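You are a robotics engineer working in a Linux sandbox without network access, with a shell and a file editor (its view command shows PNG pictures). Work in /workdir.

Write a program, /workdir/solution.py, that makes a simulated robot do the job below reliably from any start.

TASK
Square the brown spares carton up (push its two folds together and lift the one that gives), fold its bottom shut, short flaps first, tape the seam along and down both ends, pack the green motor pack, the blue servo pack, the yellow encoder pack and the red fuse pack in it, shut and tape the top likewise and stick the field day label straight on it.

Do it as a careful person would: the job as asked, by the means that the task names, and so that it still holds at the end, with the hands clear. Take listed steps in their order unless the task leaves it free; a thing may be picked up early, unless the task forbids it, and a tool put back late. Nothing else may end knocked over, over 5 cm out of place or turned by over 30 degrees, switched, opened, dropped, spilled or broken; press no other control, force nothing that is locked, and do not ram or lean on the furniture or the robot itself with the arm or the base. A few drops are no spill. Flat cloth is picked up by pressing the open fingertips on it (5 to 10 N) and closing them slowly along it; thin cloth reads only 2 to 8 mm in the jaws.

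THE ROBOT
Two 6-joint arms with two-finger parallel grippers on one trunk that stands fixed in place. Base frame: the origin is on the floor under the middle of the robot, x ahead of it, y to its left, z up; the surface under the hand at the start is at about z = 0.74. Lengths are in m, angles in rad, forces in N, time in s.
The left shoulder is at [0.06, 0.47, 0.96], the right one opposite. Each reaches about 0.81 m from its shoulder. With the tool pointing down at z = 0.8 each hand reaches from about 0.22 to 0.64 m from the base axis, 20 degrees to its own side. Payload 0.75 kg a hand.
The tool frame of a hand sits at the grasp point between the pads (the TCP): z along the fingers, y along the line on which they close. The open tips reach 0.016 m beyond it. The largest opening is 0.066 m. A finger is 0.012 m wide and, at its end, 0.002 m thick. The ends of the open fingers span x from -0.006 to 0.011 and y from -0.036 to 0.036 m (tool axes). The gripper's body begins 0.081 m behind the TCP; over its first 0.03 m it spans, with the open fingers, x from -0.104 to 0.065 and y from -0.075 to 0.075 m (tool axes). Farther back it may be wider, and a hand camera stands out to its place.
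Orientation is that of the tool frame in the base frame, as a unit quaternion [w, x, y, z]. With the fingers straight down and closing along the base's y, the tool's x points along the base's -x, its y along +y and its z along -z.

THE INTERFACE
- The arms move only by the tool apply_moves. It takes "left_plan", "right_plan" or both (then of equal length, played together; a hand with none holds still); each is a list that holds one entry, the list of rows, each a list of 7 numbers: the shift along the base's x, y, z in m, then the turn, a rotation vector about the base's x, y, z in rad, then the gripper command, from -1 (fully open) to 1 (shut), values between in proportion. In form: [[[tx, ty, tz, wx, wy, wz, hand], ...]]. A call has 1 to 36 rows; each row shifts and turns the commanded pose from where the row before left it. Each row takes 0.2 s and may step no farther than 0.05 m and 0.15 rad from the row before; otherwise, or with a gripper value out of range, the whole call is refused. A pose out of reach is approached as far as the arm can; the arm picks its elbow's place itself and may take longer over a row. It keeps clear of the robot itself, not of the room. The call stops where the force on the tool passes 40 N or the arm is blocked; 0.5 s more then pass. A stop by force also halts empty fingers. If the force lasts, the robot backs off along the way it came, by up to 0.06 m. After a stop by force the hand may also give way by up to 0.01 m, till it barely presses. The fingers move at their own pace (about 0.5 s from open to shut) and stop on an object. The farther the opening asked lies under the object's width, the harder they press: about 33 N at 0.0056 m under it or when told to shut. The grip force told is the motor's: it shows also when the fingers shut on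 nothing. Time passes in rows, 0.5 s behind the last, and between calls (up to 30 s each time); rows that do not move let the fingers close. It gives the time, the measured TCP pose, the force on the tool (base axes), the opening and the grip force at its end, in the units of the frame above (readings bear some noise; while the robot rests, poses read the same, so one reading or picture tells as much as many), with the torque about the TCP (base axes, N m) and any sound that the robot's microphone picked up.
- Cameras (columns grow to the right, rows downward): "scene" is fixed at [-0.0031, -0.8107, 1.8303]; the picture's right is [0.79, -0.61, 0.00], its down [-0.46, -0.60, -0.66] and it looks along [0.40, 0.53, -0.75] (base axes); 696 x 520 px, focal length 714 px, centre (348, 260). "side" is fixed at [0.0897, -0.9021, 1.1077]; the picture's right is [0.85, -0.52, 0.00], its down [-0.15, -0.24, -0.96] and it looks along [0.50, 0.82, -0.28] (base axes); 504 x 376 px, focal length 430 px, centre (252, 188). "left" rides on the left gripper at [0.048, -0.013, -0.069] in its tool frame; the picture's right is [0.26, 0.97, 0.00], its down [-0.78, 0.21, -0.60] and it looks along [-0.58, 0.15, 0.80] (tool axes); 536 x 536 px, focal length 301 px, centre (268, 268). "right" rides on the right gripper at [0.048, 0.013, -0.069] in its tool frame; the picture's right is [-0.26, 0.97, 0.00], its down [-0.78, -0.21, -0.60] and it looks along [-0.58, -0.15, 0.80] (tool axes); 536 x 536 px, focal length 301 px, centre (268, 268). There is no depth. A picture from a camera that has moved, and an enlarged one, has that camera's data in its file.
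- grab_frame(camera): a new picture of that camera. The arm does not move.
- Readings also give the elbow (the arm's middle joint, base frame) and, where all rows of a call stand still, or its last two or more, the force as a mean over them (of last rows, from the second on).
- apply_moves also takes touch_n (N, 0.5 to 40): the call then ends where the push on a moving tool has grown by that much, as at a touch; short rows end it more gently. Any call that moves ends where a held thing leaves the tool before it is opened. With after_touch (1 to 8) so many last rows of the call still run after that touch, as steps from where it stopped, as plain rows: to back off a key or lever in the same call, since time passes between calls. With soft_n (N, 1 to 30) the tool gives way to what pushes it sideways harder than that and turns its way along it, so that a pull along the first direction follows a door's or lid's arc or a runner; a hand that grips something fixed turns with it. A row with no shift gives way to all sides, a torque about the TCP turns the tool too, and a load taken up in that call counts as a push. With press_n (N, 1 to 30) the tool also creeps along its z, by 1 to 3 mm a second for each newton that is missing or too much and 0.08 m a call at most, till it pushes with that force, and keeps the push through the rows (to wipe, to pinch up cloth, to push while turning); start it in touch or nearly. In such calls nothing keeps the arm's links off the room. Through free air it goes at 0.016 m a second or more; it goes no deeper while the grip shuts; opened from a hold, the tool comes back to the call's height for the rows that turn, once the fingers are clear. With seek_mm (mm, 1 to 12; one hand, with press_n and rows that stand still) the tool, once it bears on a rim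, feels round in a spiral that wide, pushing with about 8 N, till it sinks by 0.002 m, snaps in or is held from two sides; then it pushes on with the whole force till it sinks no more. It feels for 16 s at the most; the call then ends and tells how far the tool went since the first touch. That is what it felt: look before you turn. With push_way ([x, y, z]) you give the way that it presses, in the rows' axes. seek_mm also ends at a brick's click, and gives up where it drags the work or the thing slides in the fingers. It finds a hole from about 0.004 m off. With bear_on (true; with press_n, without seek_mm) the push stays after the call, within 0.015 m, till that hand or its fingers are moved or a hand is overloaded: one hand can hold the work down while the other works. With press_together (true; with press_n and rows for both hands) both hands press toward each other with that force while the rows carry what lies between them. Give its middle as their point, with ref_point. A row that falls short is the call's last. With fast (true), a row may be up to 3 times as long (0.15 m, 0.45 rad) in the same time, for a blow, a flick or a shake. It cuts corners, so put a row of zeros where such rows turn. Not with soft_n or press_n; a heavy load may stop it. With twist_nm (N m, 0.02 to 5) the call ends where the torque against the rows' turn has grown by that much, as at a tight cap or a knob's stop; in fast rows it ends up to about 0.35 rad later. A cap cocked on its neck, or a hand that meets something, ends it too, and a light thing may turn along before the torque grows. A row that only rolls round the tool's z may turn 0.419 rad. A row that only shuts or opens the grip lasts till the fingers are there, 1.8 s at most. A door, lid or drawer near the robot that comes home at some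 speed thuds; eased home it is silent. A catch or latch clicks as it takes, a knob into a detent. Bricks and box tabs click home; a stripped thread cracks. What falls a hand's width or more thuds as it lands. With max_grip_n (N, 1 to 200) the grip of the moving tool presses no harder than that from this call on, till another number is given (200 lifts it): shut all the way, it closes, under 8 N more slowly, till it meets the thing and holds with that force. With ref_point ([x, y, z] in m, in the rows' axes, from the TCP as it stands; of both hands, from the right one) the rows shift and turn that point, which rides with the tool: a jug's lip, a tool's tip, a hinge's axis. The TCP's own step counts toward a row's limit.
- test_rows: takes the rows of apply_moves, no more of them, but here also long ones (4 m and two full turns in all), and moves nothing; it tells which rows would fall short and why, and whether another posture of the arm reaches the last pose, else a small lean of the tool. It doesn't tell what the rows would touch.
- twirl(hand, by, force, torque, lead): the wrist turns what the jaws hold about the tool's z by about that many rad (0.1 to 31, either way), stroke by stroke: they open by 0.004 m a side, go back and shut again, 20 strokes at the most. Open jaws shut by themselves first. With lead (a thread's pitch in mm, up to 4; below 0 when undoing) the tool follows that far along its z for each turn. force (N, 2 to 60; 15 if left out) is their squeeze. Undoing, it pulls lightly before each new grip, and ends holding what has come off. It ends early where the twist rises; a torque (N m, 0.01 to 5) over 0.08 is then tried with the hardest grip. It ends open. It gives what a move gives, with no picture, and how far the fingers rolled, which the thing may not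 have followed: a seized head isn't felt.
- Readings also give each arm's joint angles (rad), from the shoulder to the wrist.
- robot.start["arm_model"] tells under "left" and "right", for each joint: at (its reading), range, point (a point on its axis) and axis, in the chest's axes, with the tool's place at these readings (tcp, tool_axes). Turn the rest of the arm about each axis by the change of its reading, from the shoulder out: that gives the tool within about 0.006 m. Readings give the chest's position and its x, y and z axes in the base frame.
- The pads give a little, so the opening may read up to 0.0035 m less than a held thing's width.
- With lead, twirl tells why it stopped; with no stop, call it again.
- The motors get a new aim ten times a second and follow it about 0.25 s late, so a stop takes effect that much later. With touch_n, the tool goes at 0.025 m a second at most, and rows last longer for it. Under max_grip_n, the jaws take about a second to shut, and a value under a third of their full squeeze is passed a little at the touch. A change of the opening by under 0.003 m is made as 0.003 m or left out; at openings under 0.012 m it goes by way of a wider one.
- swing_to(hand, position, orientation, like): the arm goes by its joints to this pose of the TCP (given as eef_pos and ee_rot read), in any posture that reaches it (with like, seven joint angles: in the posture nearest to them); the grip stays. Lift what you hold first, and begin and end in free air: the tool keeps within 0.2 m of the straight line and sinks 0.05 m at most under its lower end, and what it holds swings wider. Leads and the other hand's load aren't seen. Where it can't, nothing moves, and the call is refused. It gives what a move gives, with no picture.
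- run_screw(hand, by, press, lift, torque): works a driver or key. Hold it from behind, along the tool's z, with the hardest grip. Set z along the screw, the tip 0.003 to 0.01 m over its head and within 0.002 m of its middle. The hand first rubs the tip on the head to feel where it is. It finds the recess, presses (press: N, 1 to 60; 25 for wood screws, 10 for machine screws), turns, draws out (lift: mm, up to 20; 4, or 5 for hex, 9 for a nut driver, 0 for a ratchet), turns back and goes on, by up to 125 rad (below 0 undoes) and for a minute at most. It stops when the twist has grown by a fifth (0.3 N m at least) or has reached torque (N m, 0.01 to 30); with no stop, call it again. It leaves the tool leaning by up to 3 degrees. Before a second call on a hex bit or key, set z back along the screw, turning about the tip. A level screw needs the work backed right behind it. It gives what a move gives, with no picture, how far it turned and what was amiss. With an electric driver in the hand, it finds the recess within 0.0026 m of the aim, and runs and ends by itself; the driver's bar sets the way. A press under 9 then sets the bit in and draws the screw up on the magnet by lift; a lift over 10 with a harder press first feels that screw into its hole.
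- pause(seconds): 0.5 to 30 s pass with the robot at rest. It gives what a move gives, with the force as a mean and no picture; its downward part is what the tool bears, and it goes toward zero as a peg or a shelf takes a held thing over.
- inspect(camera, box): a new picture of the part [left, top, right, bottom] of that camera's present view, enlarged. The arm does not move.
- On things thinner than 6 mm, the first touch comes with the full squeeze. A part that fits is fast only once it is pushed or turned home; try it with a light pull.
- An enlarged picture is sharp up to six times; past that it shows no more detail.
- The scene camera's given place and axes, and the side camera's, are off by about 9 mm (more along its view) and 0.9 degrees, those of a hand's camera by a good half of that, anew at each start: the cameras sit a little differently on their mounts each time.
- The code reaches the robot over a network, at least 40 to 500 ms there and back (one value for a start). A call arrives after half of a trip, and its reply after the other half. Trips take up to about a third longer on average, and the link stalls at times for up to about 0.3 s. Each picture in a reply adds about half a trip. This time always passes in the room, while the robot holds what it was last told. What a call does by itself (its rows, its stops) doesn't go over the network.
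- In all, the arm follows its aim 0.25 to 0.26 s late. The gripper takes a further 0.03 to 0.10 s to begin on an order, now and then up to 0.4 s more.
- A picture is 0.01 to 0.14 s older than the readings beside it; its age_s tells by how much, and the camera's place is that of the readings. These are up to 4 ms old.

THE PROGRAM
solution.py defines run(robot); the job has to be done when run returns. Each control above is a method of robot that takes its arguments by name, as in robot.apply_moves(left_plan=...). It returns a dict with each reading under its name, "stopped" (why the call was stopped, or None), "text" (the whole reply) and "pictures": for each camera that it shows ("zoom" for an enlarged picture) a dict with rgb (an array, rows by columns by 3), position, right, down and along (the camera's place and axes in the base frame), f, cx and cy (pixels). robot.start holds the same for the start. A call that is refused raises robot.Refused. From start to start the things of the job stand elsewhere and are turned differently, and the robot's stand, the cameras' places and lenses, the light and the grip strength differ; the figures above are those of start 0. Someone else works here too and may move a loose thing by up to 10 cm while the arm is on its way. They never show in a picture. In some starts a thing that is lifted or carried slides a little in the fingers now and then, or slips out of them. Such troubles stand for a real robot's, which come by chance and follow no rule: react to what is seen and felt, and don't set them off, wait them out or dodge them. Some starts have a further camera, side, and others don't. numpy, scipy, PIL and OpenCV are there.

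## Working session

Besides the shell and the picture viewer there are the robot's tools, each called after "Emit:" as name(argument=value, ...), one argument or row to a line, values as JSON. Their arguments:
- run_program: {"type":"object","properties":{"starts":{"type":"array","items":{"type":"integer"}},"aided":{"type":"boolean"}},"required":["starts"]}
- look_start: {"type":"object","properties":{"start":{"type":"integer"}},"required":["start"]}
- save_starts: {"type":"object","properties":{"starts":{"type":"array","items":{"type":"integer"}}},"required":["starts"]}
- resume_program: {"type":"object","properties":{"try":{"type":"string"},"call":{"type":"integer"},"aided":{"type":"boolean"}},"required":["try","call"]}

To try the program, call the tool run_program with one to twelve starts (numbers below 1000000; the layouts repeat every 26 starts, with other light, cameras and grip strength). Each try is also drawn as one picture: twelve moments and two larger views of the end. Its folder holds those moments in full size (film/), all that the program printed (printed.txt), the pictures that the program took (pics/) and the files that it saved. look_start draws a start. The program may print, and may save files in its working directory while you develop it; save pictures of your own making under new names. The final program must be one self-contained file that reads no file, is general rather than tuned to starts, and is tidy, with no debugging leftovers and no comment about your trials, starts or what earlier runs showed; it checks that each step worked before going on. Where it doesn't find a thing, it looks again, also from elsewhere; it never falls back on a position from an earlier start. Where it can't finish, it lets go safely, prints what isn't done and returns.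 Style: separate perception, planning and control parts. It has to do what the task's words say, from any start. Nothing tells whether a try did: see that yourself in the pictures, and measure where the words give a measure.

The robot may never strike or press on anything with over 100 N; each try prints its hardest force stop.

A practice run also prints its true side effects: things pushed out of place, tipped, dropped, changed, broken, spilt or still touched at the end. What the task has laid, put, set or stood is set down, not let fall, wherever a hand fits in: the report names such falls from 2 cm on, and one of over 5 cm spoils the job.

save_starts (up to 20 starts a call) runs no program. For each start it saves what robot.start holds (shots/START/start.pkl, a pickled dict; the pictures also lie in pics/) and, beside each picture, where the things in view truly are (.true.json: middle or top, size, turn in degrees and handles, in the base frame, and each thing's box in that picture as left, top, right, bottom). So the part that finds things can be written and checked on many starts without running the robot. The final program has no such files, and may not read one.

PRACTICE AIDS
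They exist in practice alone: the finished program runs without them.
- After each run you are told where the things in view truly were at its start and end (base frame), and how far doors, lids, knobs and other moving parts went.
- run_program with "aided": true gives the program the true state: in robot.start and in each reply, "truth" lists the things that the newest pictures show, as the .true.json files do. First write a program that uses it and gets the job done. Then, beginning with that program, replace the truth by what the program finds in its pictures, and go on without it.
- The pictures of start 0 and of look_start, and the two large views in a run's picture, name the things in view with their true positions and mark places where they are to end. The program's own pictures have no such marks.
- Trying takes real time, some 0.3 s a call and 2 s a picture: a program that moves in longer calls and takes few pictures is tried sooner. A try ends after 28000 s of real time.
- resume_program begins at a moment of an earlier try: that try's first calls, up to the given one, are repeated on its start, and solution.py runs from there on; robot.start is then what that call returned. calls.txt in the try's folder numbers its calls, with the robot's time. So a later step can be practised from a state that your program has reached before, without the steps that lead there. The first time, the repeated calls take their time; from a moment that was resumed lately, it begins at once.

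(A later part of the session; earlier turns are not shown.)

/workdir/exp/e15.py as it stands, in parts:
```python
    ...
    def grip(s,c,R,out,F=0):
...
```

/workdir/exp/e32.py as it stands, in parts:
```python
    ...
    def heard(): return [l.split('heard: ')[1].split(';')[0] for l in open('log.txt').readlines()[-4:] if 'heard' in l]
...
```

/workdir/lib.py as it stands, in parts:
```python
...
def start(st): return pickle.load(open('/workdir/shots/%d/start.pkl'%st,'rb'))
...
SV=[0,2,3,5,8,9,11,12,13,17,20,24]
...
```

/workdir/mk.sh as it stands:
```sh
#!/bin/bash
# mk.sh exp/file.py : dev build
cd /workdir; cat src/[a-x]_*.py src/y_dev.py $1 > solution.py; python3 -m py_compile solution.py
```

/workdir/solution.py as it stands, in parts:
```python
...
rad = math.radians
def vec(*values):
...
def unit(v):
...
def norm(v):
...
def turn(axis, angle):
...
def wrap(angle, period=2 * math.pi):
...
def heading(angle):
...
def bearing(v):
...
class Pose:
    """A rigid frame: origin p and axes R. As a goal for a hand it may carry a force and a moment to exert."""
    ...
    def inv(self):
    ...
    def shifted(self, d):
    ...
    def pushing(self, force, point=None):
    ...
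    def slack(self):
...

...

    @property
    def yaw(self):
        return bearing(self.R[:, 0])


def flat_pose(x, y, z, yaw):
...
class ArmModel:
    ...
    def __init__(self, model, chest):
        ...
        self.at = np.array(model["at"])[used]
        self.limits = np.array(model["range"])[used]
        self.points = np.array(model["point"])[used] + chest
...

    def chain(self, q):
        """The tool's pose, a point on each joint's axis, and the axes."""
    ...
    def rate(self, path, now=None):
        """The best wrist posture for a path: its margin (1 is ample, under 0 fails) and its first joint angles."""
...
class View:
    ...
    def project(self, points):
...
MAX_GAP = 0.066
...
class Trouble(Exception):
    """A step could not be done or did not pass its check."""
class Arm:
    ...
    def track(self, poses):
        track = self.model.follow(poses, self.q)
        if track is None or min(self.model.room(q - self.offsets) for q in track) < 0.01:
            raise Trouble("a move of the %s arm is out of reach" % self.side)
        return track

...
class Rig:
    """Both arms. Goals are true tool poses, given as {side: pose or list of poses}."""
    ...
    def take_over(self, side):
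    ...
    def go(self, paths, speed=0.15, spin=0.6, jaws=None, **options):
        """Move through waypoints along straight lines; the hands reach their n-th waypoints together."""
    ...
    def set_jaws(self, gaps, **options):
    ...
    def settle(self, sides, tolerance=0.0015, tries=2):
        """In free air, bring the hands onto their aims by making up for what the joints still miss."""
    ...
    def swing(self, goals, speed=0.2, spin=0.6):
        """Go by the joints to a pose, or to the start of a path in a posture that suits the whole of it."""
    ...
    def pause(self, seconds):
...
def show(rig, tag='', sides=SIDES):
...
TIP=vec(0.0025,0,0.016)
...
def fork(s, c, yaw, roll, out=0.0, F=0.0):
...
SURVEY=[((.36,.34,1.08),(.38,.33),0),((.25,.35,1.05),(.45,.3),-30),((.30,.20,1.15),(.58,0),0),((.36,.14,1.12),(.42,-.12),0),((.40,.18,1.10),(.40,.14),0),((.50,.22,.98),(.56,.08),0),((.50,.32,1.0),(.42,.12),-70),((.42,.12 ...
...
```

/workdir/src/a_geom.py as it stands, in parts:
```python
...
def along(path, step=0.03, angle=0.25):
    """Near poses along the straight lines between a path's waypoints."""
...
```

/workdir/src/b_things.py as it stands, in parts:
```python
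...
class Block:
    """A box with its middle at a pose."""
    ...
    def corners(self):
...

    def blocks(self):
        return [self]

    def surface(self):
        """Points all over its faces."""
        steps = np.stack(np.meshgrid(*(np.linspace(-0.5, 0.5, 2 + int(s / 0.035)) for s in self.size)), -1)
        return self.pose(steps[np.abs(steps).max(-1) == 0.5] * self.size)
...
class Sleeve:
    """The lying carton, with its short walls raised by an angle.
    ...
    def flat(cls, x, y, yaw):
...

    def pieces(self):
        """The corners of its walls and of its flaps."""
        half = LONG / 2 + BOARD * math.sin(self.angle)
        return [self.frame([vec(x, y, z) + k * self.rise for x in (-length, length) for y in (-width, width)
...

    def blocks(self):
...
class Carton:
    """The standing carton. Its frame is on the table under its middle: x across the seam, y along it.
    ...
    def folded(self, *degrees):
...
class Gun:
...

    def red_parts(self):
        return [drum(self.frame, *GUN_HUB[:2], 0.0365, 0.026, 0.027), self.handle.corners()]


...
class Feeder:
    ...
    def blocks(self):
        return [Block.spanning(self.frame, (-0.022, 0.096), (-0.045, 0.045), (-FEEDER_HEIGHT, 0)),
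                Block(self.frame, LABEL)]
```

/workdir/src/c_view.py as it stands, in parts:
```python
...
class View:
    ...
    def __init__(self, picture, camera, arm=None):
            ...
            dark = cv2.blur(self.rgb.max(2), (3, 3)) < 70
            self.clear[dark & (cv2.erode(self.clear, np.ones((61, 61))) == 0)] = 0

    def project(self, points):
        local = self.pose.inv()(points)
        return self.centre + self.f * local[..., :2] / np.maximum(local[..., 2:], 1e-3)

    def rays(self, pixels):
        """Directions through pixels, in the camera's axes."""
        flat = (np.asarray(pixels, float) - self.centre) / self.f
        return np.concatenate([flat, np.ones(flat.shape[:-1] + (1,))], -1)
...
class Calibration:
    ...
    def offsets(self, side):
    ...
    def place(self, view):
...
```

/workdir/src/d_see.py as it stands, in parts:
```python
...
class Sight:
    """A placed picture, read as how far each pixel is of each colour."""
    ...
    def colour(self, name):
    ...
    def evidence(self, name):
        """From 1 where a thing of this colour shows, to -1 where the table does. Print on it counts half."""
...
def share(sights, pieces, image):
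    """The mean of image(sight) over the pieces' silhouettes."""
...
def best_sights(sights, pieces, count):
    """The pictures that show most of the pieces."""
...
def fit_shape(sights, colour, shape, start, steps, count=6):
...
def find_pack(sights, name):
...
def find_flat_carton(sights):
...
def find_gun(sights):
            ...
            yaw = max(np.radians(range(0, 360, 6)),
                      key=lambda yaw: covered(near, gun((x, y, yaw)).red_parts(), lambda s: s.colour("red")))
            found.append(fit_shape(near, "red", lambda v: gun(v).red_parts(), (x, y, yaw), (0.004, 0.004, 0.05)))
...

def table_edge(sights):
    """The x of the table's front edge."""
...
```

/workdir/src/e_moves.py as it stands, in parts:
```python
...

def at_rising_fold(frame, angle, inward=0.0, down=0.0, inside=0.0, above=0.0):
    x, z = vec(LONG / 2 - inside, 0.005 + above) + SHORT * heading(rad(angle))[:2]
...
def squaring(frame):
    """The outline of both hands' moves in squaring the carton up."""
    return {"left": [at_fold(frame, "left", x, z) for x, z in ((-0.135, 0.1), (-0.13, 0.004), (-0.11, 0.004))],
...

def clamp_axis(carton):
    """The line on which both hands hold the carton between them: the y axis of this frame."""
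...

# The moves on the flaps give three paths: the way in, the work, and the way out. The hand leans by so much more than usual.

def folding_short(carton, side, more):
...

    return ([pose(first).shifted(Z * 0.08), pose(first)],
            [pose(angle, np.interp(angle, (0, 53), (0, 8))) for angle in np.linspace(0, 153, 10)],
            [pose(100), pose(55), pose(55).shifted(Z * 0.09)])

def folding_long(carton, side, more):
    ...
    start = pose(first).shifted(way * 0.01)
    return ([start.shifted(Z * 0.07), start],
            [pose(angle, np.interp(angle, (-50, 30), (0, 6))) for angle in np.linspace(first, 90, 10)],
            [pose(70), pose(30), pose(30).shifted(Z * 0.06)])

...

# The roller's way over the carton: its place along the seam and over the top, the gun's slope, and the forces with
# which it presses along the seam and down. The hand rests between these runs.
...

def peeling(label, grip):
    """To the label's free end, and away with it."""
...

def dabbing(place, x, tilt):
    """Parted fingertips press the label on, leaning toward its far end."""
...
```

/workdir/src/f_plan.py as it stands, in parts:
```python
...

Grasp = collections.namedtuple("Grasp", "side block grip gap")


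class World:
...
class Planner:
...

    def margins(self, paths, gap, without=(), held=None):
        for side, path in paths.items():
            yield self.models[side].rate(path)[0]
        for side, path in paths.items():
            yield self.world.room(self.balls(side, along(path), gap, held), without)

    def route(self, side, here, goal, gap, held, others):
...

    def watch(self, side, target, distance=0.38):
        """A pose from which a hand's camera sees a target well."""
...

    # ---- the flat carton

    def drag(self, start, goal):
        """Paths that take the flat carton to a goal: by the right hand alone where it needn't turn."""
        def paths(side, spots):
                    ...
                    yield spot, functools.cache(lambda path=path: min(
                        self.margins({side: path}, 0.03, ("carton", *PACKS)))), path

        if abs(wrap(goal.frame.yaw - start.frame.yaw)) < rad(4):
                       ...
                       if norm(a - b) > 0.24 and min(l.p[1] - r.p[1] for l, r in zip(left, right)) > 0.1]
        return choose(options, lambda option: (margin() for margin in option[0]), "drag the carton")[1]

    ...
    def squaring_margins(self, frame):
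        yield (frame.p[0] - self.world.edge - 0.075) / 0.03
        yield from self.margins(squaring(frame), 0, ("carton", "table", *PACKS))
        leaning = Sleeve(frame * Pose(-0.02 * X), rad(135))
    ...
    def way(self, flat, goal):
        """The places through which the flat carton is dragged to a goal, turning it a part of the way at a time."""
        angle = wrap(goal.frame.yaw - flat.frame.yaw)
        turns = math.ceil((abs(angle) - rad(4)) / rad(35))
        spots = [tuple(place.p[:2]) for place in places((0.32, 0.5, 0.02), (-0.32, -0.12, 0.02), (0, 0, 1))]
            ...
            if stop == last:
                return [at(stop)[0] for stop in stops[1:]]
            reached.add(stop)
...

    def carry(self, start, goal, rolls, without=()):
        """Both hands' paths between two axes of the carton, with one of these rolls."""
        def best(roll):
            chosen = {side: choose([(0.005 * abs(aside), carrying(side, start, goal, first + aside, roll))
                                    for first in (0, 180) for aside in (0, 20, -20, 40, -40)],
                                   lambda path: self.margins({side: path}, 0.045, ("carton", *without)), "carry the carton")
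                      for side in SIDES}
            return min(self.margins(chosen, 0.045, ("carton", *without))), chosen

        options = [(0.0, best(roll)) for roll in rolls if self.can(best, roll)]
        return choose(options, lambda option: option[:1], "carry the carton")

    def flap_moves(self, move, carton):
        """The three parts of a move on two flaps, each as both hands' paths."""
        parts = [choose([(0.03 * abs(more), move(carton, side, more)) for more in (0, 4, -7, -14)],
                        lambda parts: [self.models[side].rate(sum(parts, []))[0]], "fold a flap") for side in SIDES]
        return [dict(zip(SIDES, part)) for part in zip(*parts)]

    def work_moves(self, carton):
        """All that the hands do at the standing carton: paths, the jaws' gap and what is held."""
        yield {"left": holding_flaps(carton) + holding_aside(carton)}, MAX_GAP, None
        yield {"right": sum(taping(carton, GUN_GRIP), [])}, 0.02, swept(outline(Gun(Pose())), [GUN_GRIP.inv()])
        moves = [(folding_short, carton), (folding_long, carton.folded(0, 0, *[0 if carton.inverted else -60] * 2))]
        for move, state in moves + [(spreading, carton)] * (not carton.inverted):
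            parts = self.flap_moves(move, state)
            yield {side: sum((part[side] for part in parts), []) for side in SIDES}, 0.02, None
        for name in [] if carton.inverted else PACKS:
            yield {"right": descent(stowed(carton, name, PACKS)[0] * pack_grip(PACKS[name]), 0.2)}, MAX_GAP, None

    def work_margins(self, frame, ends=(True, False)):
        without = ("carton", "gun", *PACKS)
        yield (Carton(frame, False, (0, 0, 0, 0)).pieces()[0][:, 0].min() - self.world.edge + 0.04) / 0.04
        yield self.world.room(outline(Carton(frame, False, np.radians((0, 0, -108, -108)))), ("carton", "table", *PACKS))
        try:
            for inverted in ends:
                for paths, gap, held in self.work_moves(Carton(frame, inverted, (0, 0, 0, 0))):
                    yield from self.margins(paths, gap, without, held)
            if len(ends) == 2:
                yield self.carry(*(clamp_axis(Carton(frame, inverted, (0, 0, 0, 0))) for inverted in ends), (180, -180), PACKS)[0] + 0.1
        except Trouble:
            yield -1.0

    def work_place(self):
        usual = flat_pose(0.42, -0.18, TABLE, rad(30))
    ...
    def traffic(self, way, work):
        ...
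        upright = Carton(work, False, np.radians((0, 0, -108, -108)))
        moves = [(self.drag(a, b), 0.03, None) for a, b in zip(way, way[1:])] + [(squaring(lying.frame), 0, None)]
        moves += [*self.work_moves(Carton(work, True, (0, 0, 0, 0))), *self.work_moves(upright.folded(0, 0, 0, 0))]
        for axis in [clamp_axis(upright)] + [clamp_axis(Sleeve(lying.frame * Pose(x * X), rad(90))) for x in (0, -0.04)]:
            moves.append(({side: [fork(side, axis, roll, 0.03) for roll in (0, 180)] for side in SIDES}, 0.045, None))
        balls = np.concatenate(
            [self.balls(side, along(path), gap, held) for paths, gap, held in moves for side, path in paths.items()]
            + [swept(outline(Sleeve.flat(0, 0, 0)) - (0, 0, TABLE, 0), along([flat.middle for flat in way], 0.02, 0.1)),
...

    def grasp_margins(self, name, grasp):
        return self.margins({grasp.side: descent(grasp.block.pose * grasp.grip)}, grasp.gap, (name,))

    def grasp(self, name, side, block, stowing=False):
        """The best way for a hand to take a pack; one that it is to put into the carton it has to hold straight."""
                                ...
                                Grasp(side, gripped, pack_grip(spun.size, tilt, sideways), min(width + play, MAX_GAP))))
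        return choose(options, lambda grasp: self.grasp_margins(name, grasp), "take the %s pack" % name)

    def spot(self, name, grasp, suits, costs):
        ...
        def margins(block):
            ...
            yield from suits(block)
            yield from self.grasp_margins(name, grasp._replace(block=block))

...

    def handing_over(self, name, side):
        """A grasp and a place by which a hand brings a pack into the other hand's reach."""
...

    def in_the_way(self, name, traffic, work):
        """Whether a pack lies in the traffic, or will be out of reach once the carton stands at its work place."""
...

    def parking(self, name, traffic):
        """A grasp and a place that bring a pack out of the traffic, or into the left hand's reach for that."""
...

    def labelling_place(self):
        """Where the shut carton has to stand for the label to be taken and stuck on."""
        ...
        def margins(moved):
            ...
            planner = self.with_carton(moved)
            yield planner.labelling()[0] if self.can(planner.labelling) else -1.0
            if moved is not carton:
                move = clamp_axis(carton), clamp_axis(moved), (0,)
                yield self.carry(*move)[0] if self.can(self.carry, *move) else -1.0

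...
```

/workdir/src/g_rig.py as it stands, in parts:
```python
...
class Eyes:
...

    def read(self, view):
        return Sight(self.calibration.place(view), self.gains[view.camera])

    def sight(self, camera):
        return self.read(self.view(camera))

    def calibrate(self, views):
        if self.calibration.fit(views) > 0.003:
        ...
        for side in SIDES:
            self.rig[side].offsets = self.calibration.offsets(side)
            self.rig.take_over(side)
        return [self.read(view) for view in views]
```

```bash
cd /workdir; cat > sub.py <<'E'
def sub(fn,a,b):
    fn='/workdir/src/'+[f for f in __import__('os').listdir('/workdir/src') if f.startswith(fn+'_')][0]
    s=open(fn).read(); assert s.count(a)==1,(fn,s.count(a),a); open(fn,'w').write(s.replace(a,b))
def cut(fn,a,b,new=''):
    fn='/workdir/src/'+[f for f in __import__('os').listdir('/workdir/src') if f.startswith(fn+'_')][0]
    s=open(fn).read(); assert s.count(a)==1,(fn,s.count(a),a); i=s.index(a); j=s.index(b,i+len(a)) if b else len(s); open(fn,'w').write(s[:i]+new+s[j:])
E
python3 - <<'E'
from sub import *
# things
sub('b','''    def blocks(self):
        return [self]
''','''    def blocks(self):
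        return [self]

    def pieces(self):
        return [self.corners()]
''')
sub('b','def red_parts(self):\n','def pieces(self):\n        """Its red parts."""\n')
sub('b','''                Block(self.frame, LABEL)]
''','''                Block(self.frame, LABEL)]

    def pieces(self):
        return [Block(self.frame, LABEL).corners()]


# Each thing has blocks, which cover it, and convex pieces, which show in its colour.
COLOURS = {**{name: name for name in PACKS}, "carton": "brown", "gun": "red", "feeder": "white"}
TITLES = {**{name: name + " pack" for name in PACKS}, "carton": "carton", "gun": "tape gun", "feeder": "label"}


def middle(thing):
    return np.concatenate(thing.pieces()).mean(0)
''')
s=open('src/d_see.py').read().replace('red_parts','pieces'); open('src/d_see.py','w').write(s)
sub('d','''def table_edge(''','''def shown_in_place(sights, colour, thing):
    """Whether the pictures show a thing where it is taken to be, and no better anywhere near by."""
    pivot = Pose(middle(thing))
    pieces = [pivot.inv()(piece) for piece in thing.pieces()]

    def shape(v):
        return [(pivot * flat_pose(*v[:2], 0, v[2]))(piece) for piece in pieces]

    near = best_sights(sights, thing.pieces(), 3)
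    best = fit_shape(near, colour, shape, (0, 0, 0), (0.02, 0.02, 0.1))[1]
    return share(near, thing.pieces(), lambda s: s.evidence(colour)) > max(0.3, best - 0.12)


def table_edge(''')
sub('c','''            self.clear[dark & (cv2.erode(self.clear, np.ones((61, 61))) == 0)] = 0
''','''            self.clear[dark & (cv2.erode(self.clear, np.ones((61, 61))) == 0)] = 0

    def cover(self, balls):
        """Leave out what lies behind these balls (x, y, z, radius)."""
        depths = self.pose.inv()(balls[:, :3])[:, 2]
        for pixel, radius, depth in zip(self.project(balls[:, :3]), balls[:, 3], depths):
            if depth > 0.1:
                cv2.circle(self.clear, tuple(map(int, pixel)), int(self.f * (radius + 0.01) / depth), 0, -1)
''')
# moves
cut('e','def at_rising_fold','def clamp_axis','''def at_rising_fold(frame, angle, inward=0.0, down=0.0, outside=0.0, above=0.0):
    x, z = vec(LONG / 2 + outside, 0.002 + above) + SHORT * heading(rad(angle))[:2]
    return at_fold(frame, "right", x, z, 40 - 0.3 * min(angle, 60), inward, down)


FOLD_PUSH = ((2, 14), (8, 14), (15, 10), (30, 6), (50, 4), (70, 3), (90, 3))  # angle and force as the fold rises
OVERBEND = (100, 112, 125, 138)
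BESIDE_FOLDS = {"left": -LONG / 2 - 0.022, "right": LONG / 2 + SHORT + 0.022}


def squaring(frame):
    """The outline of both hands' moves in squaring the carton up."""
    paths = {side: [at_fold(frame, side, x, z) for z in (0.1, 0.004)] for side, x in BESIDE_FOLDS.items()}
    paths["left"] += [at_fold(frame, "left", -LONG / 2, 0.004)] + leaving_fold(frame)
    paths["right"] += [at_rising_fold(frame, angle) for angle in (2, 30, 60, 90) + OVERBEND]
    return paths


def leaving_fold(frame):
    return [at_fold(frame, "left", -0.13, 0.035), at_fold(frame, "left", -0.26, 0.14)]


''')
sub('e','# The moves on the flaps give three paths: the way in, the work, and the way out. The hand leans by so much more than usual.',
 '# The paths on the flaps have two poses on the way in and three on the way out. The hand leans by so much more than usual.')
sub('e','''([pose(first).shifted(Z * 0.08), pose(first)],
            [pose(angle, np.interp(angle, (0, 53), (0, 8))) for angle in np.linspace(0, 153, 10)],
            [pose(100)''','''([pose(first).shifted(Z * 0.08), pose(first)]
            + [pose(angle, np.interp(angle, (0, 53), (0, 8))) for angle in np.linspace(0, 153, 10)]
            + [pose(100)''')
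sub('e','''([start.shifted(Z * 0.07), start],
            [pose(angle, np.interp(angle, (-50, 30), (0, 6))) for angle in np.linspace(first, 90, 10)],
            [pose(70)''','''([start.shifted(Z * 0.07), start]
            + [pose(angle, np.interp(angle, (-50, 30), (0, 6))) for angle in np.linspace(first, 90, 10)]
            + [pose(70)''')
sub('e','''([start.shifted(Z * 0.07), start],
            [pose(angle, np.interp(angle, (0, 53), (0, 6))) for angle in np.linspace(0, 108, 8)],
            [pose(70)''','''([start.shifted(Z * 0.07), start]
            + [pose(angle, np.interp(angle, (0, 53), (0, 6))) for angle in np.linspace(0, 108, 8)]
            + [pose(70)''')
sub('e','''# The roller's way''','''
def fetching(pose):
    """The way down to the lying gun."""
    return [pose.shifted(Z * 0.17), pose.shifted(Z * 0.035), pose]


# The roller's way''')
# planner
sub('f','''Grasp = collections.namedtuple("Grasp", "side block grip gap")
''','''Move = collections.namedtuple("Move", "paths gap")  # each hand's waypoints, and the jaws' gap


class Grasp(collections.namedtuple("Grasp", "side block grip gap")):
    """A hand's move onto a pack; the grip is its pose in the frame of the pack's block."""

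    @property
    def paths(self):
        return {self.side: descent(self.block.pose * self.grip)}


class Labelling(collections.namedtuple("Labelling", "side label flip skew place tilt")):
    """A hand's move onto the label, with its grip, the label's place on the carton and the other hand's lean there."""

    gap = 0.03

    @property
    def paths(self):
        return {self.side: peeling(self.label, self.flip, self.skew)}
''')
sub('f','''    def margins(self, paths, gap, without=(), held=None):
        for side, path in paths.items():
            yield self.models[side].rate(path)[0]
        for side, path in paths.items():
            yield self.world.room(self.balls(side, along(path), gap, held), without)
''','''    def margins(self, move, without=(), held=None):
        for side, path in move.paths.items():
            yield self.models[side].rate(path)[0]
        for side, path in move.paths.items():
            yield self.world.room(self.balls(side, along(path), move.gap, held), without)
''')
cut('f','    def watch(','    # ---- the flat','''    def watch(self, side, target, distance, around=0):
        """A move to where a hand's camera sees a target well, from the side of its shoulder or so far round from that."""
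        toward = bearing(self.models[side].shoulder - target) + rad(around)
        options = [(0.01 * abs(slant - 35) + 0.004 * abs(aside) + 2 * more,
                    Move({side: [watching(target, heading(toward + rad(aside)), distance + more, slant)]}, MAX_GAP))
                   for slant in (15, 25, 35, 45, 55) for aside in (-30, 0, 30) for more in (0, 0.06, 0.15)]

        def margins(move):
            yield from self.margins(move)
            yield (self.world.clearance(self.balls(side, move.paths[side], MAX_GAP)) - 0.02) / 0.03

        return choose(options, margins, "look with the %s hand" % side)

''')
sub('f','"""Paths that take the flat','"""The move that takes the flat')
sub('f','''min(
                        self.margins({side: path}, 0.03, ("carton", *PACKS)))), path''','''min(
                        self.margins(Move({side: path}, 0.03), ("carton", *PACKS)))), path''')
sub('f','''return choose(options, lambda option: (margin() for margin in option[0]), "drag the carton")[1]''','''return Move(choose(options, lambda option: (margin() for margin in option[0]), "drag the carton")[1], 0.03)''')
sub('f','self.margins(squaring(frame), 0, ("carton"','self.margins(Move(squaring(frame), 0), ("carton"')
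sub('f','''        angle = wrap(goal.frame.yaw - flat.frame.yaw)
''','''        if goal is flat:
            return [flat]
        angle = wrap(goal.frame.yaw - flat.frame.yaw)
''')
sub('f','return [at(stop)[0] for stop in stops[1:]]','return [at(stop)[0] for stop in stops]')
cut('f','    def carry(','    def work_place','''    def carry(self, start, goal, rolls, without=()):
        """Both hands' move between two axes of the carton, with one of these rolls; and its margin."""
        def margins(paths):
            return self.margins(Move(paths, 0.045), ("carton", *without))

        def best(roll):
            paths = {side: choose([(0.005 * abs(aside), carrying(side, start, goal, first + aside, roll))
                                   for first in (0, 180) for aside in (0, 20, -20, 40, -40)],
                                  lambda path: margins({side: path}), "carry the carton") for side in SIDES}
            return Move(paths, 0.045), min(margins(paths))

        return choose([(0.0, best(roll)) for roll in rolls if self.can(best, roll)], lambda option: option[1:],
                      "carry the carton")

    def on_flaps(self, bending, carton):
        """Both hands' move on two flaps."""
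        return Move({side: choose([(0.03 * abs(more), bending(carton, side, more)) for more in (0, 4, -7, -14)],
                                  lambda path: [self.models[side].rate(path)[0]], "fold a flap") for side in SIDES},
                    0.02 if bending is folding_short else 0)

    def work_moves(self, carton):
        """All that the hands do at the standing carton: the moves, each with what is held in it."""
        yield Move({"left": holding_flaps(carton) + holding_aside(carton)}, MAX_GAP), None
        yield Move({"right": sum(taping(carton, GUN_GRIP), [])}, 0.02), swept(outline(Gun(Pose())), [GUN_GRIP.inv()])
        yield self.on_flaps(folding_short, carton), None
        yield self.on_flaps(folding_long, carton.folded(0, 0, *[0 if carton.inverted else -60] * 2)), None
        if not carton.inverted:
            yield self.on_flaps(spreading, carton), None
            for name, size in PACKS.items():
                yield Move({"right": descent(stowed(carton, name, PACKS)[0] * pack_grip(size), 0.2)}, MAX_GAP), None

    def work_margins(self, frame):
        cartons = [Carton(frame, inverted, (0, 0, 0, 0)) for inverted in (True, False)]
        yield (cartons[1].pieces()[0][:, 0].min() - self.world.edge + 0.04) / 0.04
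        yield self.world.room(outline(cartons[1].folded(0, 0, -108, -108)), ("carton", "table", *PACKS))
        try:
            for move, held in itertools.chain(*map(self.work_moves, cartons)):
                yield from self.margins(move, ("carton", "gun", *PACKS), held)
            yield self.carry(*map(clamp_axis, cartons), (180, -180), PACKS)[1] + 0.1
        except Trouble:
            yield -1.0

''')
sub('f','[(self.drag(a, b), 0.03, None) for a, b in zip(way, way[1:])] + [(squaring(lying.frame), 0, None)]','[(self.drag(a, b), None) for a, b in zip(way, way[1:])] + [(Move(squaring(lying.frame), 0), None)]')
sub('f','moves.append(({side: [fork(side, axis, roll, 0.03) for roll in (0, 180)] for side in SIDES}, 0.045, None))','moves.append((Move({side: [fork(side, axis, roll, 0.03) for roll in (0, 180)] for side in SIDES}, 0.045), None))')
sub('f','along(path), gap, held) for paths, gap, held in moves for side, path in paths.items()]','along(path), move.gap, held) for move, held in moves for side, path in move.paths.items()]')
cut('f','    def grasp_margins','    def grasp(')
s=open('src/f_plan.py').read(); s=s.replace('self.grasp_margins(name, grasp)','self.margins(grasp, (name,))').replace('self.grasp_margins(name, grasp._replace(block=block))','self.margins(grasp._replace(block=block), (name,))'); open('src/f_plan.py','w').write(s)
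cut('f','    def handing_over','    def in_the_way','''    def handing_over(self, name, grasp):
        """Where a grasped pack is put down for the other hand to take it."""
        taker = OTHER[grasp.side]

        def suits(block):
            yield (0.64 - norm((block.pose.p - self.models[taker].shoulder)[:2])) / 0.04
            yield max(min(self.margins(Grasp(taker, spun, pack_grip(spun.size), MAX_GAP), (name,)))
                      for spun in map(block.spun, range(4)) if spun.size[1] <= spun.size[0])

        return self.spot(name, grasp, suits, lambda point: norm(point[:2] - (0.36, 0.02)))

''')
cut('f','    def parking(','    def labelling_place','''    def parking(self, name, grasp, traffic):
        """Where the left hand puts a grasped pack to have it out of the traffic."""
        return self.spot(name, grasp, lambda spot: [(distance_from(spot, traffic) - 0.018) / 0.02],
                         lambda point: 1.5 * norm((point - grasp.block.pose.p)[:2]))

    # ---- the label

    def labelling(self):
        """The best way to take the label and stick it on, and its margin."""
        carton, label = self.world.things["carton"], self.world.things["feeder"].frame

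        def margins(way):
            dabs = dabbing(way.place, 0.031, way.tilt) + dabbing(way.place, -0.033, way.tilt)
            yield from self.margins(way, ("feeder",))
            yield from self.margins(Move({way.side: laying(way.place, way.flip, way.skew)}, 0.01), ("carton",))
            yield from self.margins(Move({OTHER[way.side]: dabs}, 0.03), ("carton",))

        places = {side: carton.frame * flat_pose(-0.032, 0, carton.top, -SIGN[side] * math.pi / 2) for side in SIDES}
        way = choose([(0.02 * abs(skew) + 0.005 * (tilt - 25), Labelling(side, label, flip, skew, places[side], tilt))
                      for side in SIDES for flip in (1, -1) for skew in (0, 15, -15, 30, -30) for tilt in (25, 40, 55)],
                     margins, "take the label and stick it on")
        return way, min(margins(way)) - 0.02 * abs(way.skew)

''')
sub('f','yield planner.labelling()[0] if','yield planner.labelling()[1] if')
sub('f','yield self.carry(*move)[0] if','yield self.carry(*move)[1] if')
cut('e','def peeling','def dabbing','''def peeling(label, flip, skew):
    """Three poses to the label's free end, and three away with it."""
    pose = label * label_grip(20, flip, skew)
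    back = -unit(pose.R[:, 2] * (1, 1, 0))
    return ([pose.shifted(0.05 * back + 0.1 * Z), pose.shifted(0.04 * back), pose]
            + [pose.shifted(label.R @ vec(-x, 0, z)) for x, z in ((0.03, 0.015), (0.08, 0.06), (0.08, 0.14))])


def laying(place, flip, skew):
    """Four poses lower the hanging label so that its far end lands first; in three more the fingers draw off it."""
    R = label_grip(35, flip, skew).R

    def pose(height, back=0.0):
        return place * tip_at(R, vec(LABEL[0] / 2 - math.sqrt(0.075 ** 2 - min(height, 0.05) ** 2) - back, 0, height))

    return [pose(0.1), pose(0.055), pose(0.03), pose(0.004), pose(0.006, 0.02), pose(0.015, 0.05), pose(0.08, 0.09)]


''')
sub('g','''    def sight(self, camera):
        return self.read(self.view(camera))

''','')
sub('g','''    def read(self, view):
        return Sight(self.calibration.place(view), self.gains[view.camera])
''','''    def read(self, view, hiding=None):
        """The view as a sight, without what lies behind the hiding balls."""
        self.calibration.place(view)
        if hiding is not None:
            view.cover(hiding)
        return Sight(view, self.gains[view.camera])
''')
sub('g','''            self.rig[side].offsets = self.calibration.offsets(side)
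''','''            self.rig[side].correct(self.calibration.offsets(side))
''')
sub('g','''    @property
    def q(self):''','''    def correct(self, offsets):
        self.offsets = offsets
        self.model.limits = self.model.ranges + np.column_stack([np.maximum(offsets, 0), np.minimum(offsets, 0)])

    @property
    def q(self):''')
sub('g','min(self.model.room(q - self.offsets) for q in track) < 0.01','self.model.room(track) < 0')
sub('a','self.limits = np.array(model["range"])[used]','self.ranges = self.limits = np.array(model["range"])[used]')
E
cat > src/h_hands.py <<'E'


def part(move, first, last=None):
    """Some of a move's waypoints."""
    return {side: path[first:last] for side, path in move.paths.items()}


class Hands:
    """Takes the hands about the room on clear ways."""

    def __init__(self, rig, planner):
        self.rig, self.planner = rig, planner
        self.held = dict.fromkeys(SIDES)  # balls that cover what each hand holds, in its tool frame

    def balls(self, side):
        return self.planner.balls(side, [self.rig[side].aim], self.rig[side].gap, self.held[side])

    def travel(self, side, path, gap=None, other_stays=False):
        """Bring a hand to the start of a path, in the posture that suits all of it. The other hand makes way."""
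        arm, held = self.rig[side], self.held[side]
        margin, goal = arm.model.rate(path, arm.aimed)
        if margin < -0.2:
            raise Trouble("a move of the %s arm is out of reach" % side)
        widest = max(arm.gap, gap or 0)

        def route():
            return self.planner.route(side, arm.aimed, goal, widest, held, self.balls(OTHER[side]))

        if np.abs(goal - arm.aimed).max() > 0.002:
            if not other_stays and (apart(self.planner.balls(side, along(path), widest, held), self.balls(OTHER[side])) < 0.05
                                    or not self.planner.can(route)):
                self.rest(OTHER[side])
            for q in route():
                self.rig.swing({side: q}, spin=0.7 if held is None else 0.4)
        if gap is not None:
            self.rig.set_jaws(side, gap)

    def begin(self, move):
        for k, (side, path) in enumerate(move.paths.items()):
            there = self.rig[side].aim.gap(path[0])[0] < 0.02
            self.travel(side, path, move.gap, k > 0 or there and len(move.paths) > 1)

    def rest(self, side):
        self.travel(side, [self.planner.home(side)], other_stays=True)

    def hold(self, side, thing=None, grip=None, weight=0.0, balance=(0, 0, 0)):
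        """Note what a hand holds from now on: a thing in its own frame, and the hand's pose in that frame."""
        arm = self.rig[side]
        self.held[side] = None if thing is None else swept(outline(thing), [grip.inv()])
        arm.weight, arm.balance = weight, np.zeros(3) if thing is None else grip.inv()(balance)

    def withdraw(self, side):
        """Draw a hand out of whatever it is doing: a little back, and up."""
        arm = self.rig[side]
        here = arm.pose
        inward = unit((arm.model.shoulder - here.p) * (1, 1, 0))
        rise = max(SAFE_LEVEL - 0.05 - here.p[2], 0)
        for height, back in ((rise, 0), (rise, 0.04), (rise / 2, 0.04), (0, 0)):
            drawn = here.shifted(-here.R[:, 2] * 0.025)
            path = [here, drawn, drawn.shifted(Z * height + inward * back)]
            if self.planner.can(arm.track, along(path)):
                self.rig.go({side: path}, speed=0.08)
                return


class Scout:
    """Keeps the planner's world up to date by looking at it."""

    def __init__(self, eyes, hands):
        self.eyes, self.hands, self.rig, self.planner = eyes, hands, hands.rig, hands.planner

    def sights(self, cameras):
        """Pictures from where the cameras are now."""
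        return [self.eyes.read(self.eyes.view(camera), np.concatenate(
            [self.hands.balls(side) for side in SIDES if side != camera])) for camera in cameras]

    def look(self, target, sides, distance, around=0):
        """Pictures of a target by those of these hands that can get to see it."""
        sights = []
        for side in sides:
            if self.hands.held[side] is None and self.planner.can(self.planner.watch, side, target, distance, around):
                self.hands.begin(self.planner.watch(side, target, distance, around))
                sights += self.sights([side])
        return sights

    def sweep(self):
        """Pictures of the whole table."""
        sights = []
        for side, y in (("left", 0.4), ("left", 0.2), ("left", 0), ("right", -0.1), ("right", -0.35), ("right", -0.6)):
            for x, around in ((0.36, 25), (0.54, -25)):
                sights += self.look(vec(x, y, TABLE), [side], 0.36, around)
        return sights + self.sights(["scene"])

    def survey(self):
        """Calibrate the arms and the cameras, and find everything."""
        rig, views = self.rig, []
        for side in SIDES:
            rig.take_over(side)
            rig.set_jaws(side, MAX_GAP)
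        for k, poses in enumerate(zip(*(surveying(side, rig[side].model.shoulder) for side in SIDES))):
            rig.swing({side: rig[side].model.rate([pose], rig[side].aimed)[1] for side, pose in zip(SIDES, poses)})
            views += [self.eyes.view(camera) for camera in SIDES + ("scene",) * (k in (0, len(SURVEY) - 1))]
        sights = self.eyes.calibrate(views)
        if self.chart(sights):
            missing = self.chart(sights + self.sweep())
            if missing:
                raise Trouble("not to be seen: " + ", ".join(TITLES[name] for name in missing))

    def chart(self, sights):
        """Make the world from these pictures; returns the names of the things that they don't show."""
        things = {name: thing for name in COLOURS if (thing := self.find(sights, name))}
        edge = table_edge(sights)
        known = [block for thing in things.values() for block in thing.blocks()]
        self.planner.world = World(edge, things, clutter(sights, edge, known))
        return [name for name in COLOURS if name not in things]

    @staticmethod
    def find(sights, name, guess=None):
        if name in PACKS:
            return find_pack(sights, name)
        if name != "carton":
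            return find_gun(sights) if name == "gun" else find_feeder(sights)
        if guess is None:
            return find_flat_carton(sights)
        return find_sleeve(sights, guess) if isinstance(guess, Sleeve) else find_carton(sights, guess)

    def locate(self, name, sides=None, sights=()):
        """Find a thing anew: in the pictures given, then from near where it was, then all over the table."""
        things, sights = self.planner.world.things, list(sights)
        target = middle(things[name])
        sides = sides or (SIDES if name == "carton" else ["left" if target[1] > -0.03 else "right"])
        distance = 0.4 if name == "carton" else 0.3
        looks = [functools.partial(self.look, target, sides, distance + more, around)
                 for more, around in ((0, 0), (0.06, 50), (0.06, -50))]
        for look in [list] * bool(sights) + looks + [self.sweep]:
            sights += look()
            if sights and (thing := self.find(sights, name, things[name])):
                things[name] = thing
                return thing
        raise Trouble("the %s is not to be seen" % TITLES[name])

    def stays(self, name, sides):
        """Whether a thing that these hands have come to is where it was taken to be. If not, it is found anew."""
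        before, sights = self.planner.world.things[name], self.sights(sides)
        if name not in PACKS and shown_in_place(sights + self.sights(["scene"]), COLOURS[name], before):
            return True
        now = self.locate(name, sights=sights if name in PACKS else ())
        return norm(middle(now) - middle(before)) < 0.015
E
cat > src/j_job.py <<'E'


# ======================================================================
# Control: the job
# ======================================================================


class Job:
    """The steps of the job. Each one checks its result, and can be begun again after trouble."""

    def __init__(self, robot):
        self.troubles = (Trouble, robot.Refused)
        self.rig = Rig(robot)
        self.planner = Planner({side: self.rig[side].model for side in SIDES}, None)
        self.hands = Hands(self.rig, self.planner)
        self.eyes = Eyes(robot, self.rig)
        self.scout = Scout(self.eyes, self.hands)
        self.work = None  # the frame in which the carton is best worked on
        self.packed = {}  # the blocks of the packs in the carton, in its frame
        self.in_hand = None  # the name of what a hand holds, with its grasp
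        self.gun_place = None

    @property
    def things(self):
        return self.planner.world.things

    @property
    def carton(self):
        return self.things["carton"]

    def steps(self):
        return [("finding the things", self.scout.survey),
                ("making room", self.make_room),
                ("squaring the carton up", self.square),
                ("standing it bottom up", self.stand),
                ("folding its bottom shut", self.fold),
                ("taping its bottom", self.tape),
                ("turning it over", self.turn_over),
                ("opening its top wide", self.spread),
                *[("packing the " + TITLES[name], functools.partial(self.pack, name)) for name in PACKS],
                ("folding its top shut", self.fold),
                ("taping its top", self.tape),
                ("sticking the label on", self.label),
                ("clearing the hands", self.finish)]

    def attempt(self, words, step):
        for _ in range(3):
            try:
                step()
                return True
            except self.troubles as trouble:
                print("Trouble in %s: %s." % (words, trouble))
                self.recover()
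        return False

    def recover(self):
        """Draw the hands clear, and set down what they hold."""
        def set_down():
            name, grasp = self.in_hand
            if self.rig[grasp.side].gap < grasp.block.size[1] - 0.0045:
                self.let_go(grasp.side)
            elif name == "gun":
                self.return_gun()
            else:
                self.put(name, grasp, grasp.block)

        actions = [functools.partial(self.hands.withdraw, side) for side in SIDES] + [set_down] * bool(self.in_hand)
        for action in actions:
            try:
                action()
            except self.troubles as trouble:
                print("Trouble in drawing clear: %s." % trouble)

    def let_go(self, side):
        self.hands.hold(side)
        self.in_hand = None

    def approach(self, name, plan):
        """Bring the hands to the start of the move that plan() gives for a thing, seeing that it still lies there."""
        for _ in range(4):
            move, before = plan(), self.things[name]
            self.hands.begin(move)
            if self.scout.stays(name, list(move.paths)):
                if self.things[name] is not before:
                    move = plan()
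                    self.hands.begin(move)
                return move
        raise Trouble("the %s doesn't stay put" % TITLES[name])

    def reach(self, paths, speed=0.15):
        """Go along paths in free air, and make sure to be at their ends."""
        self.rig.go(paths, speed)
        self.rig.settle(list(paths))
        self.expect(paths, 0.008, "a hand is held up on its way")

    def expect(self, sides, tolerance, complaint):
        if any(self.rig[side].pose.gap(self.rig[side].aim)[0] > tolerance for side in sides):
            raise Trouble(complaint)

    def finish(self):
        for side in SIDES:
            self.hands.rest(side)

    # ---- the packs

    def take(self, name, side, stowing=False):
        grasp = self.approach(name, lambda: self.planner.grasp(name, side, self.things[name], stowing))
        self.reach(part(grasp, 1, 2))
        self.rig.go(part(grasp, 2), 0.06)
        self.expect([side], 0.008, "the hand doesn't get down to the " + TITLES[name])
        width = grasp.block.size[1]
        self.rig.set_jaws(side, width - 0.008)
        if not -0.0045 < self.rig[side].gap - width < 0.004:
            self.rig.set_jaws(side, grasp.gap)
            raise Trouble("the jaws missed the " + TITLES[name])
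        self.hands.hold(side, Block(Pose(), grasp.block.size), grasp.grip)
        self.in_hand = name, grasp
        self.rig.go({side: grasp.paths[side][1::-1]}, 0.1)
        del self.things[name]
        return grasp

    def lower(self, grasp, path):
        """Set a held pack down along a path, and leave it."""
        side = grasp.side
        self.hands.travel(side, path)
        self.reach({side: path[1]}, 0.1)
        self.rig.go({side: path[2].pushing(-Z)}, 0.04)
        self.expect([side], 0.012, "the pack doesn't get down to its place")
        self.rig.go({side: path[2]})
        self.rig.set_jaws(side, grasp.block.size[1] + 0.009)
        self.let_go(side)
        self.rig.go({side: path[1::-1]}, 0.1)

    def put(self, name, grasp, block):
        self.lower(grasp, descent(block.pose * grasp.grip))
        self.things[name] = block
        self.scout.locate(name, sights=self.scout.sights([grasp.side]))

    def hand_over(self, name, side):
        grasp = self.take(name, side)
        self.put(name, grasp, self.planner.handing_over(name, grasp))

    def park(self, traffic):
        """Move the packs that are in the way."""
        planner = self.planner
        for _ in range(12):
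            names = [name for name in PACKS if planner.in_the_way(name, traffic, self.work)]
            if not names:
                return
            options = [(side, name) for side in SIDES for name in sorted(names, key=lambda n: -middle(self.things[n])[1])]
            side, name = next((o for o in options if planner.can(planner.grasp, o[1], o[0], self.things[o[1]])), options[0])
            if side == "right":
                self.hand_over(name, side)
            else:
                grasp = self.take(name, side)
                self.put(name, grasp, planner.parking(name, grasp, traffic))
        raise Trouble("the packs can't be got out of the way")

    def pack(self, name):
        planner = self.planner
        if not planner.can(planner.grasp, name, "right", self.things[name], True):
            self.hand_over(name, "left")
        self.scout.locate("carton")
        grasp = self.take(name, "right", True)
        sizes = {**{other: block.size for other, block in self.packed.items()}, name: grasp.block.size}
        release, lying = stowed(self.carton, name, sizes)
        self.lower(grasp, descent(release * grasp.grip, 0.16))
        self.packed[name] = Block(self.carton.frame.inv() * lying, grasp.block.size)

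    # ---- the carton

    def make_room(self):
        """Clear the packs away, and drag the flat carton to where both hands can square it up."""
        planner = self.planner
        self.work = self.work or planner.work_place()
        for _ in range(8):
            way = planner.way(self.carton, planner.squaring_place(self.carton))
            self.park(planner.traffic(way, self.work))
            if len(way) == 1:
                return
            move = self.approach("carton", lambda: planner.drag(self.carton, way[1]))
            self.rig.go(part(move, 1, 2))
            self.rig.go(part(move, 2, -2), 0.05, 0.25)
            self.rig.go(part(move, -2))
            self.things["carton"] = way[1]
            self.scout.locate("carton")
        raise Trouble("the flat carton doesn't get to its place")

    def square(self):
        for above in (0, -0.003, 0.003, 0):
            if self.scout.locate("carton").angle > rad(86):
                return
            self.raise_walls(above)
        raise Trouble("the carton doesn't stay square")

    def raise_walls(self, above):
        """Push the two folds together so that the right one rises, and bend the walls on past square till they stay."""
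        rig = self.rig
        self.approach("carton", lambda: Move(squaring(self.carton.frame), 0))
        frame, angle = self.carton.frame, math.degrees(self.carton.angle)
        rig.go({side: at_fold(frame, side, x, 0.015) for side, x in BESIDE_FOLDS.items()})
        rig.go({side: at_fold(frame, side, x, 0, down=5) for side, x in BESIDE_FOLDS.items()}, 0.03)
        left, right = (frame.shifted(Z * (rig[side].pose(TIP)[2] - TABLE)) for side in SIDES)
        angle = angle if angle > 10 else math.degrees(FLAT)
        self.reach({"right": at_rising_fold(right, angle, outside=0.015, above=above)})
        pushes = [(angle, 3)] + [(rise, force) for rise, force in FOLD_PUSH if rise > angle]
        rig.go({"left": [at_fold(left, "left", -LONG / 2, 0, inward=force, down=7) for _, force in pushes],
                "right": [at_rising_fold(right, rise, force, above=above) for rise, force in pushes]}, 0.045)
        rig.go({"right": at_rising_fold(right, 90, 2, 8)})
        rig.go({"left": leaving_fold(left)})
        rig.go({"right": [at_rising_fold(right, rise, 2, 8) for rise in OVERBEND]}, 0.06)
        rig.pause(8)
        rig.go({"right": [at_rising_fold(right, rise, above=0.004) for rise in OVERBEND[::-1]]
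                + [at_rising_fold(right, 88, above=0.03), at_rising_fold(right, 88, above=0.08)]}, 0.06)
        self.things["carton"] = Sleeve(frame, rad(88))

    def carry(self, goal, axis, rolls):
        """Take the carton between both hands, and set it down as the goal with their line on this axis."""
        rig = self.rig
        move = self.approach("carton", lambda: self.planner.carry(clamp_axis(self.carton), axis, rolls)[0])
        self.reach(part(move, 1, 2))
        rig.go(part(move, 2, 4), 0.05)
        if abs(norm(rig["left"].pose(TIP) - rig["right"].pose(TIP)) - 2 * END) > 0.015:
            raise Trouble("the hands haven't got the carton between them")
        rig.go(part(move, 4, -3), 0.06, 0.4)
        rig.go(part(move, -3, -2), 0.04)
        rig.go(part(move, -2), 0.1)
        self.things["carton"] = goal
        self.scout.locate("carton")

    def stand(self):
        self.carry(Carton(self.work, True, (0, 0, 0, 0)), self.work.shifted(Z * (FLAP + TALL / 2)), (90,))

    def turn_over(self):
        goal = Carton(self.work, False, (0, 0, 0, 0))
        self.carry(goal, clamp_axis(goal), (180, -180))

    def bend(self, bending, seconds, rests):
        """Bend two flaps and hold them for a while; returns the angles of all four as they are then seen to rest."""
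        move = self.approach("carton", lambda: self.planner.on_flaps(bending, self.carton))
        self.reach(part(move, 1, 2))
        self.rig.go(part(move, 2, -3), 0.045)
        self.rig.pause(seconds)
        self.rig.go(part(move, -3), 0.08)
        flaps = np.degrees(self.carton.flaps)
        flaps[slice(0, 2) if bending is folding_short else slice(2, 4)] = rests
        self.things["carton"] = self.carton.folded(*flaps)
        return np.degrees(self.scout.locate("carton").flaps)

    def fold(self):
        if self.bend(folding_short, 10, 90)[:2].min() < 60:
            raise Trouble("a short flap doesn't stay down")
        if self.bend(folding_long, 8, 52)[2:].min() < 30:
            raise Trouble("a long flap doesn't stay down")

    def spread(self):
        if self.bend(spreading, 3, -60)[2:].max() > -30:
            raise Trouble("a long flap doesn't stay out")

    # ---- the tape

    def take_gun(self):
        gun = self.scout.locate("gun")
        self.gun_place = self.gun_place or gun.frame
        move = self.approach("gun", lambda: Move({"right": fetching(self.things["gun"].frame * GUN_GRIP)}, 0.05))
        self.reach(part(move, 1, 2))
        self.rig.go(part(move, 2), 0.05)
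        self.rig.set_jaws("right", 0)
        handle = self.things["gun"].handle
        if abs(self.rig["right"].gap - handle.size[1]) > 0.0045:
            self.rig.set_jaws("right", 0.05)
            raise Trouble("the jaws missed the tape gun")
        del self.things["gun"]
        self.hold_gun(Grasp("right", handle, GUN_GRIP, 0.055))
        self.rig.go({"right": move.paths["right"][1::-1]}, 0.08)
        self.hold_gun(self.in_hand[1]._replace(grip=Pose((0.005, -0.002, 0.001), turn(Y, rad(6))).inv() * GUN_GRIP))

    def hold_gun(self, grasp):
        self.in_hand = "gun", grasp
        self.hands.hold("right", Gun(Pose()), grasp.grip, GUN_WEIGHT, GUN_BALANCE)

    def return_gun(self):
        grasp = self.in_hand[1]
        path = fetching(self.gun_place * grasp.grip)
        self.hands.travel("right", path)
        self.reach({"right": path[1]})
        self.rig.go({"right": path[2]}, 0.03)
        self.let_go("right")
        self.rig.go({"right": path[2].shifted(-Z * 0.002)})
        self.rig.set_jaws("right", grasp.gap)
        self.rig.go({"right": path[1::-1]}, 0.1)
        self.things["gun"] = Gun(self.gun_place)

    def tape(self):
        rig = self.rig
        self.take_gun()
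        move = self.approach("carton", lambda: Move({"left": holding_flaps(self.carton)}, MAX_GAP))
        carton = self.carton
        runs = taping(carton, self.in_hand[1].grip)
        self.hands.travel("right", sum(runs, []), other_stays=True)
        rig.go(part(move, 1, 2))
        rig.go(part(move, 2), 0.05)
        self.things["carton"] = carton.folded(90, 90, 90, 90)
        self.reach({"right": runs[0]}, 0.06)
        rig.heard.clear()
        rig.go({"right": runs[1]}, 0.03)
        aside = holding_aside(carton)
        rig.go({"left": rig["left"].aim.slack().shifted(Z * 0.03 + carton.frame.R[:, 1] * 0.01)}, 0.06)
        rig.set_jaws("left", 0)
        rig.go({"left": aside}, 0.06)
        rig.go({"right": runs[2][:2]}, 0.04)
        rig.go({"right": runs[2][2:]}, 0.02)
        rig.settle(["right"], tries=1)
        rig.go({"right": runs[3]}, 0.02, 0.2)
        rig.go({"left": aside[0].shifted(Z * 0.05)}, 0.06)
        rig.go({"right": runs[4]}, 0.12)
        self.return_gun()
        self.scout.locate("carton")

    # ---- the label

    def label(self):
        rig, planner = self.rig, self.planner
        self.scout.locate("feeder")
        goal = planner.labelling_place()
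        if goal is not self.carton:
            self.carry(goal, clamp_axis(goal), (0,))
        self.scout.locate("feeder", [planner.labelling()[0].side])
        way = self.approach("feeder", lambda: planner.labelling()[0])
        side, other = way.side, OTHER[way.side]
        self.reach(part(way, 1, 2))
        self.reach(part(way, 2, 3), 0.04)
        rig.set_jaws(side, 0)
        rig.go(part(way, 3), 0.03)
        path = laying(way.place, way.flip, way.skew)
        self.hands.travel(side, path)
        self.reach({side: path[1]}, 0.05)
        rig.go({side: path[2:4]}, 0.03)
        dabs = [dabbing(way.place, x, way.tilt) for x in (0.031, 0.005, -0.033)]
        self.hands.travel(other, [dabs[0][0].shifted(Z * 0.05)] + sum(dabs, []), 0.03, other_stays=True)
        rig.go({other: dabs[0] + dabs[1][:2]}, 0.04)
        rig.set_jaws(side, 0.008)
        rig.go({side: path[4:]}, 0.03)
        rig.go({other: dabs[1][2:] + dabs[2] + [dabs[2][0].shifted(Z * 0.08)]}, 0.04)


def run(robot):
    job = Job(robot)
    steps = job.steps()
    for k, (words, step) in enumerate(steps):
        if not job.attempt(words, step):
            print("Not done: " + ", ".join(words for words, _ in steps[k:]) + ".")
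            return
    print("The job is done.")
E
cat > exp/r.py <<'E'
def run(robot): dev_run(robot, until=3)
E
./mk.sh exp/r.py; python3 -m pyflakes solution.py 2>&1 | head
```

```text
python3.13: No module named pyflakes
```

```bash
cd /workdir; cat > dry2.py <<'E'
exec(open('lib.py').read())
import sys,time
stat={}
def callers(): return [f.name for f in traceback.extract_stack()[:-2]]
def play(self,paths):
    tr={s:self[s].track(p) for s,p in paths.items()}
    n=max(len(t) for t in tr.values()); stat['t']+=0.2*n+0.7
    for k in range(0,n,2):
        B=[J.planner.balls(s,[self[s].model.chain(tr[s][min(k,len(tr[s])-1)] if s in tr else self[s].q)[0]],self[s].gap,J.hands.held[s]) for s in SIDES]
        d=apart(*B)
        if d<stat['apart'][0]: stat['apart']=(round(d,3),[c for c in callers() if c not in('go','swing')][-2:])
    for s,p in paths.items():
        a=self[s]; dq=np.abs(np.diff(np.vstack([a.q,tr[s]]),axis=0)).max()
        if dq>stat['dq'][0]: stat['dq']=(round(dq,2),[c for c in callers() if c not in('go','swing')][-2:])
        a.read=tr[s][-1]-a.offsets; a.aim=p[-1]; g=(1-a.jaws)*MAX_GAP/2; c=callers()
        if c[-1]=='set_jaws': a.gap=g+(0.007 if c[-2]=='take' else 0.017 if c[-2]=='take_gun' else 0)
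def jump(self,side,q):
    a=self[side]; a.read=q-a.offsets; a.aim=a.pose; stat['t']+=4; stat['jumps'].append(side[0]+('!' if J.hands.held[side] is not None else ''))
def pause(self,s): stat['t']+=s
Rig.play,Rig.jump,Rig.pause=play,jump,pause
def sights_(self,c): stat['pics']+=len(c); return [1]*len(c)
Scout.sights=sights_; Scout.find=staticmethod(lambda s,n,g=None:copy.copy(g)); shown_in_place=lambda *a:True
def survey_(self):
    self.planner.world=World(*pickle.load(open('cal/w%d.pkl'%st,'rb')))
    for s in SIDES: jump(self.rig,s,self.rig[s].model.rate(surveying(s,self.rig[s].model.shoulder)[-1:],self.rig[s].q)[1])
Scout.survey=survey_
for st in ([int(a) for a in sys.argv[1:]] or SV):
    stat=dict(t=0,pics=0,apart=(1,),dq=(0,),jumps=[]); J=Job(NS(start=start(st),Refused=KeyboardInterrupt)); t=time.time(); r='ok'
    for w,step in J.steps():
        try: step()
        except Trouble as e:
            r='%s: %s %s'%(w,e,[f.name for f in traceback.extract_tb(e.__traceback__)][1:]); break
    stat['t']=round(stat['t']); stat['jumps']=''.join(stat['jumps']); print(st,r,*stat.values(),'cpu%.0f'%(time.time()-t),flush=True)
E
cat > dry.sh <<'E'
cd /workdir; export OMP_NUM_THREADS=1 OPENBLAS_NUM_THREADS=1; python3 dry2.py ${1:-0 2 3 5 8 9} > /tmp/a.txt 2>&1 & python3 dry2.py ${2:-11 12 13 17 20 24} > /tmp/b.txt 2>&1; wait; cat /tmp/a.txt /tmp/b.txt | cut -c1-260
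E
bash dry.sh 0 12
```

```text
0 taping its bottom: there is no room or no reach to move the right hand ['tape', 'travel', 'route', 'route', 'choose'] 254 37 (-0.003, ['fold', 'bend']) (np.float64(0.18), ['take_gun', 'reach']) lrll cpu8
12 taping its bottom: a move of the right arm is out of reach ['tape', 'travel'] 279 37 (-0.003, ['fold', 'bend']) (np.float64(0.21), ['begin', 'travel']) lrll cpu14
```

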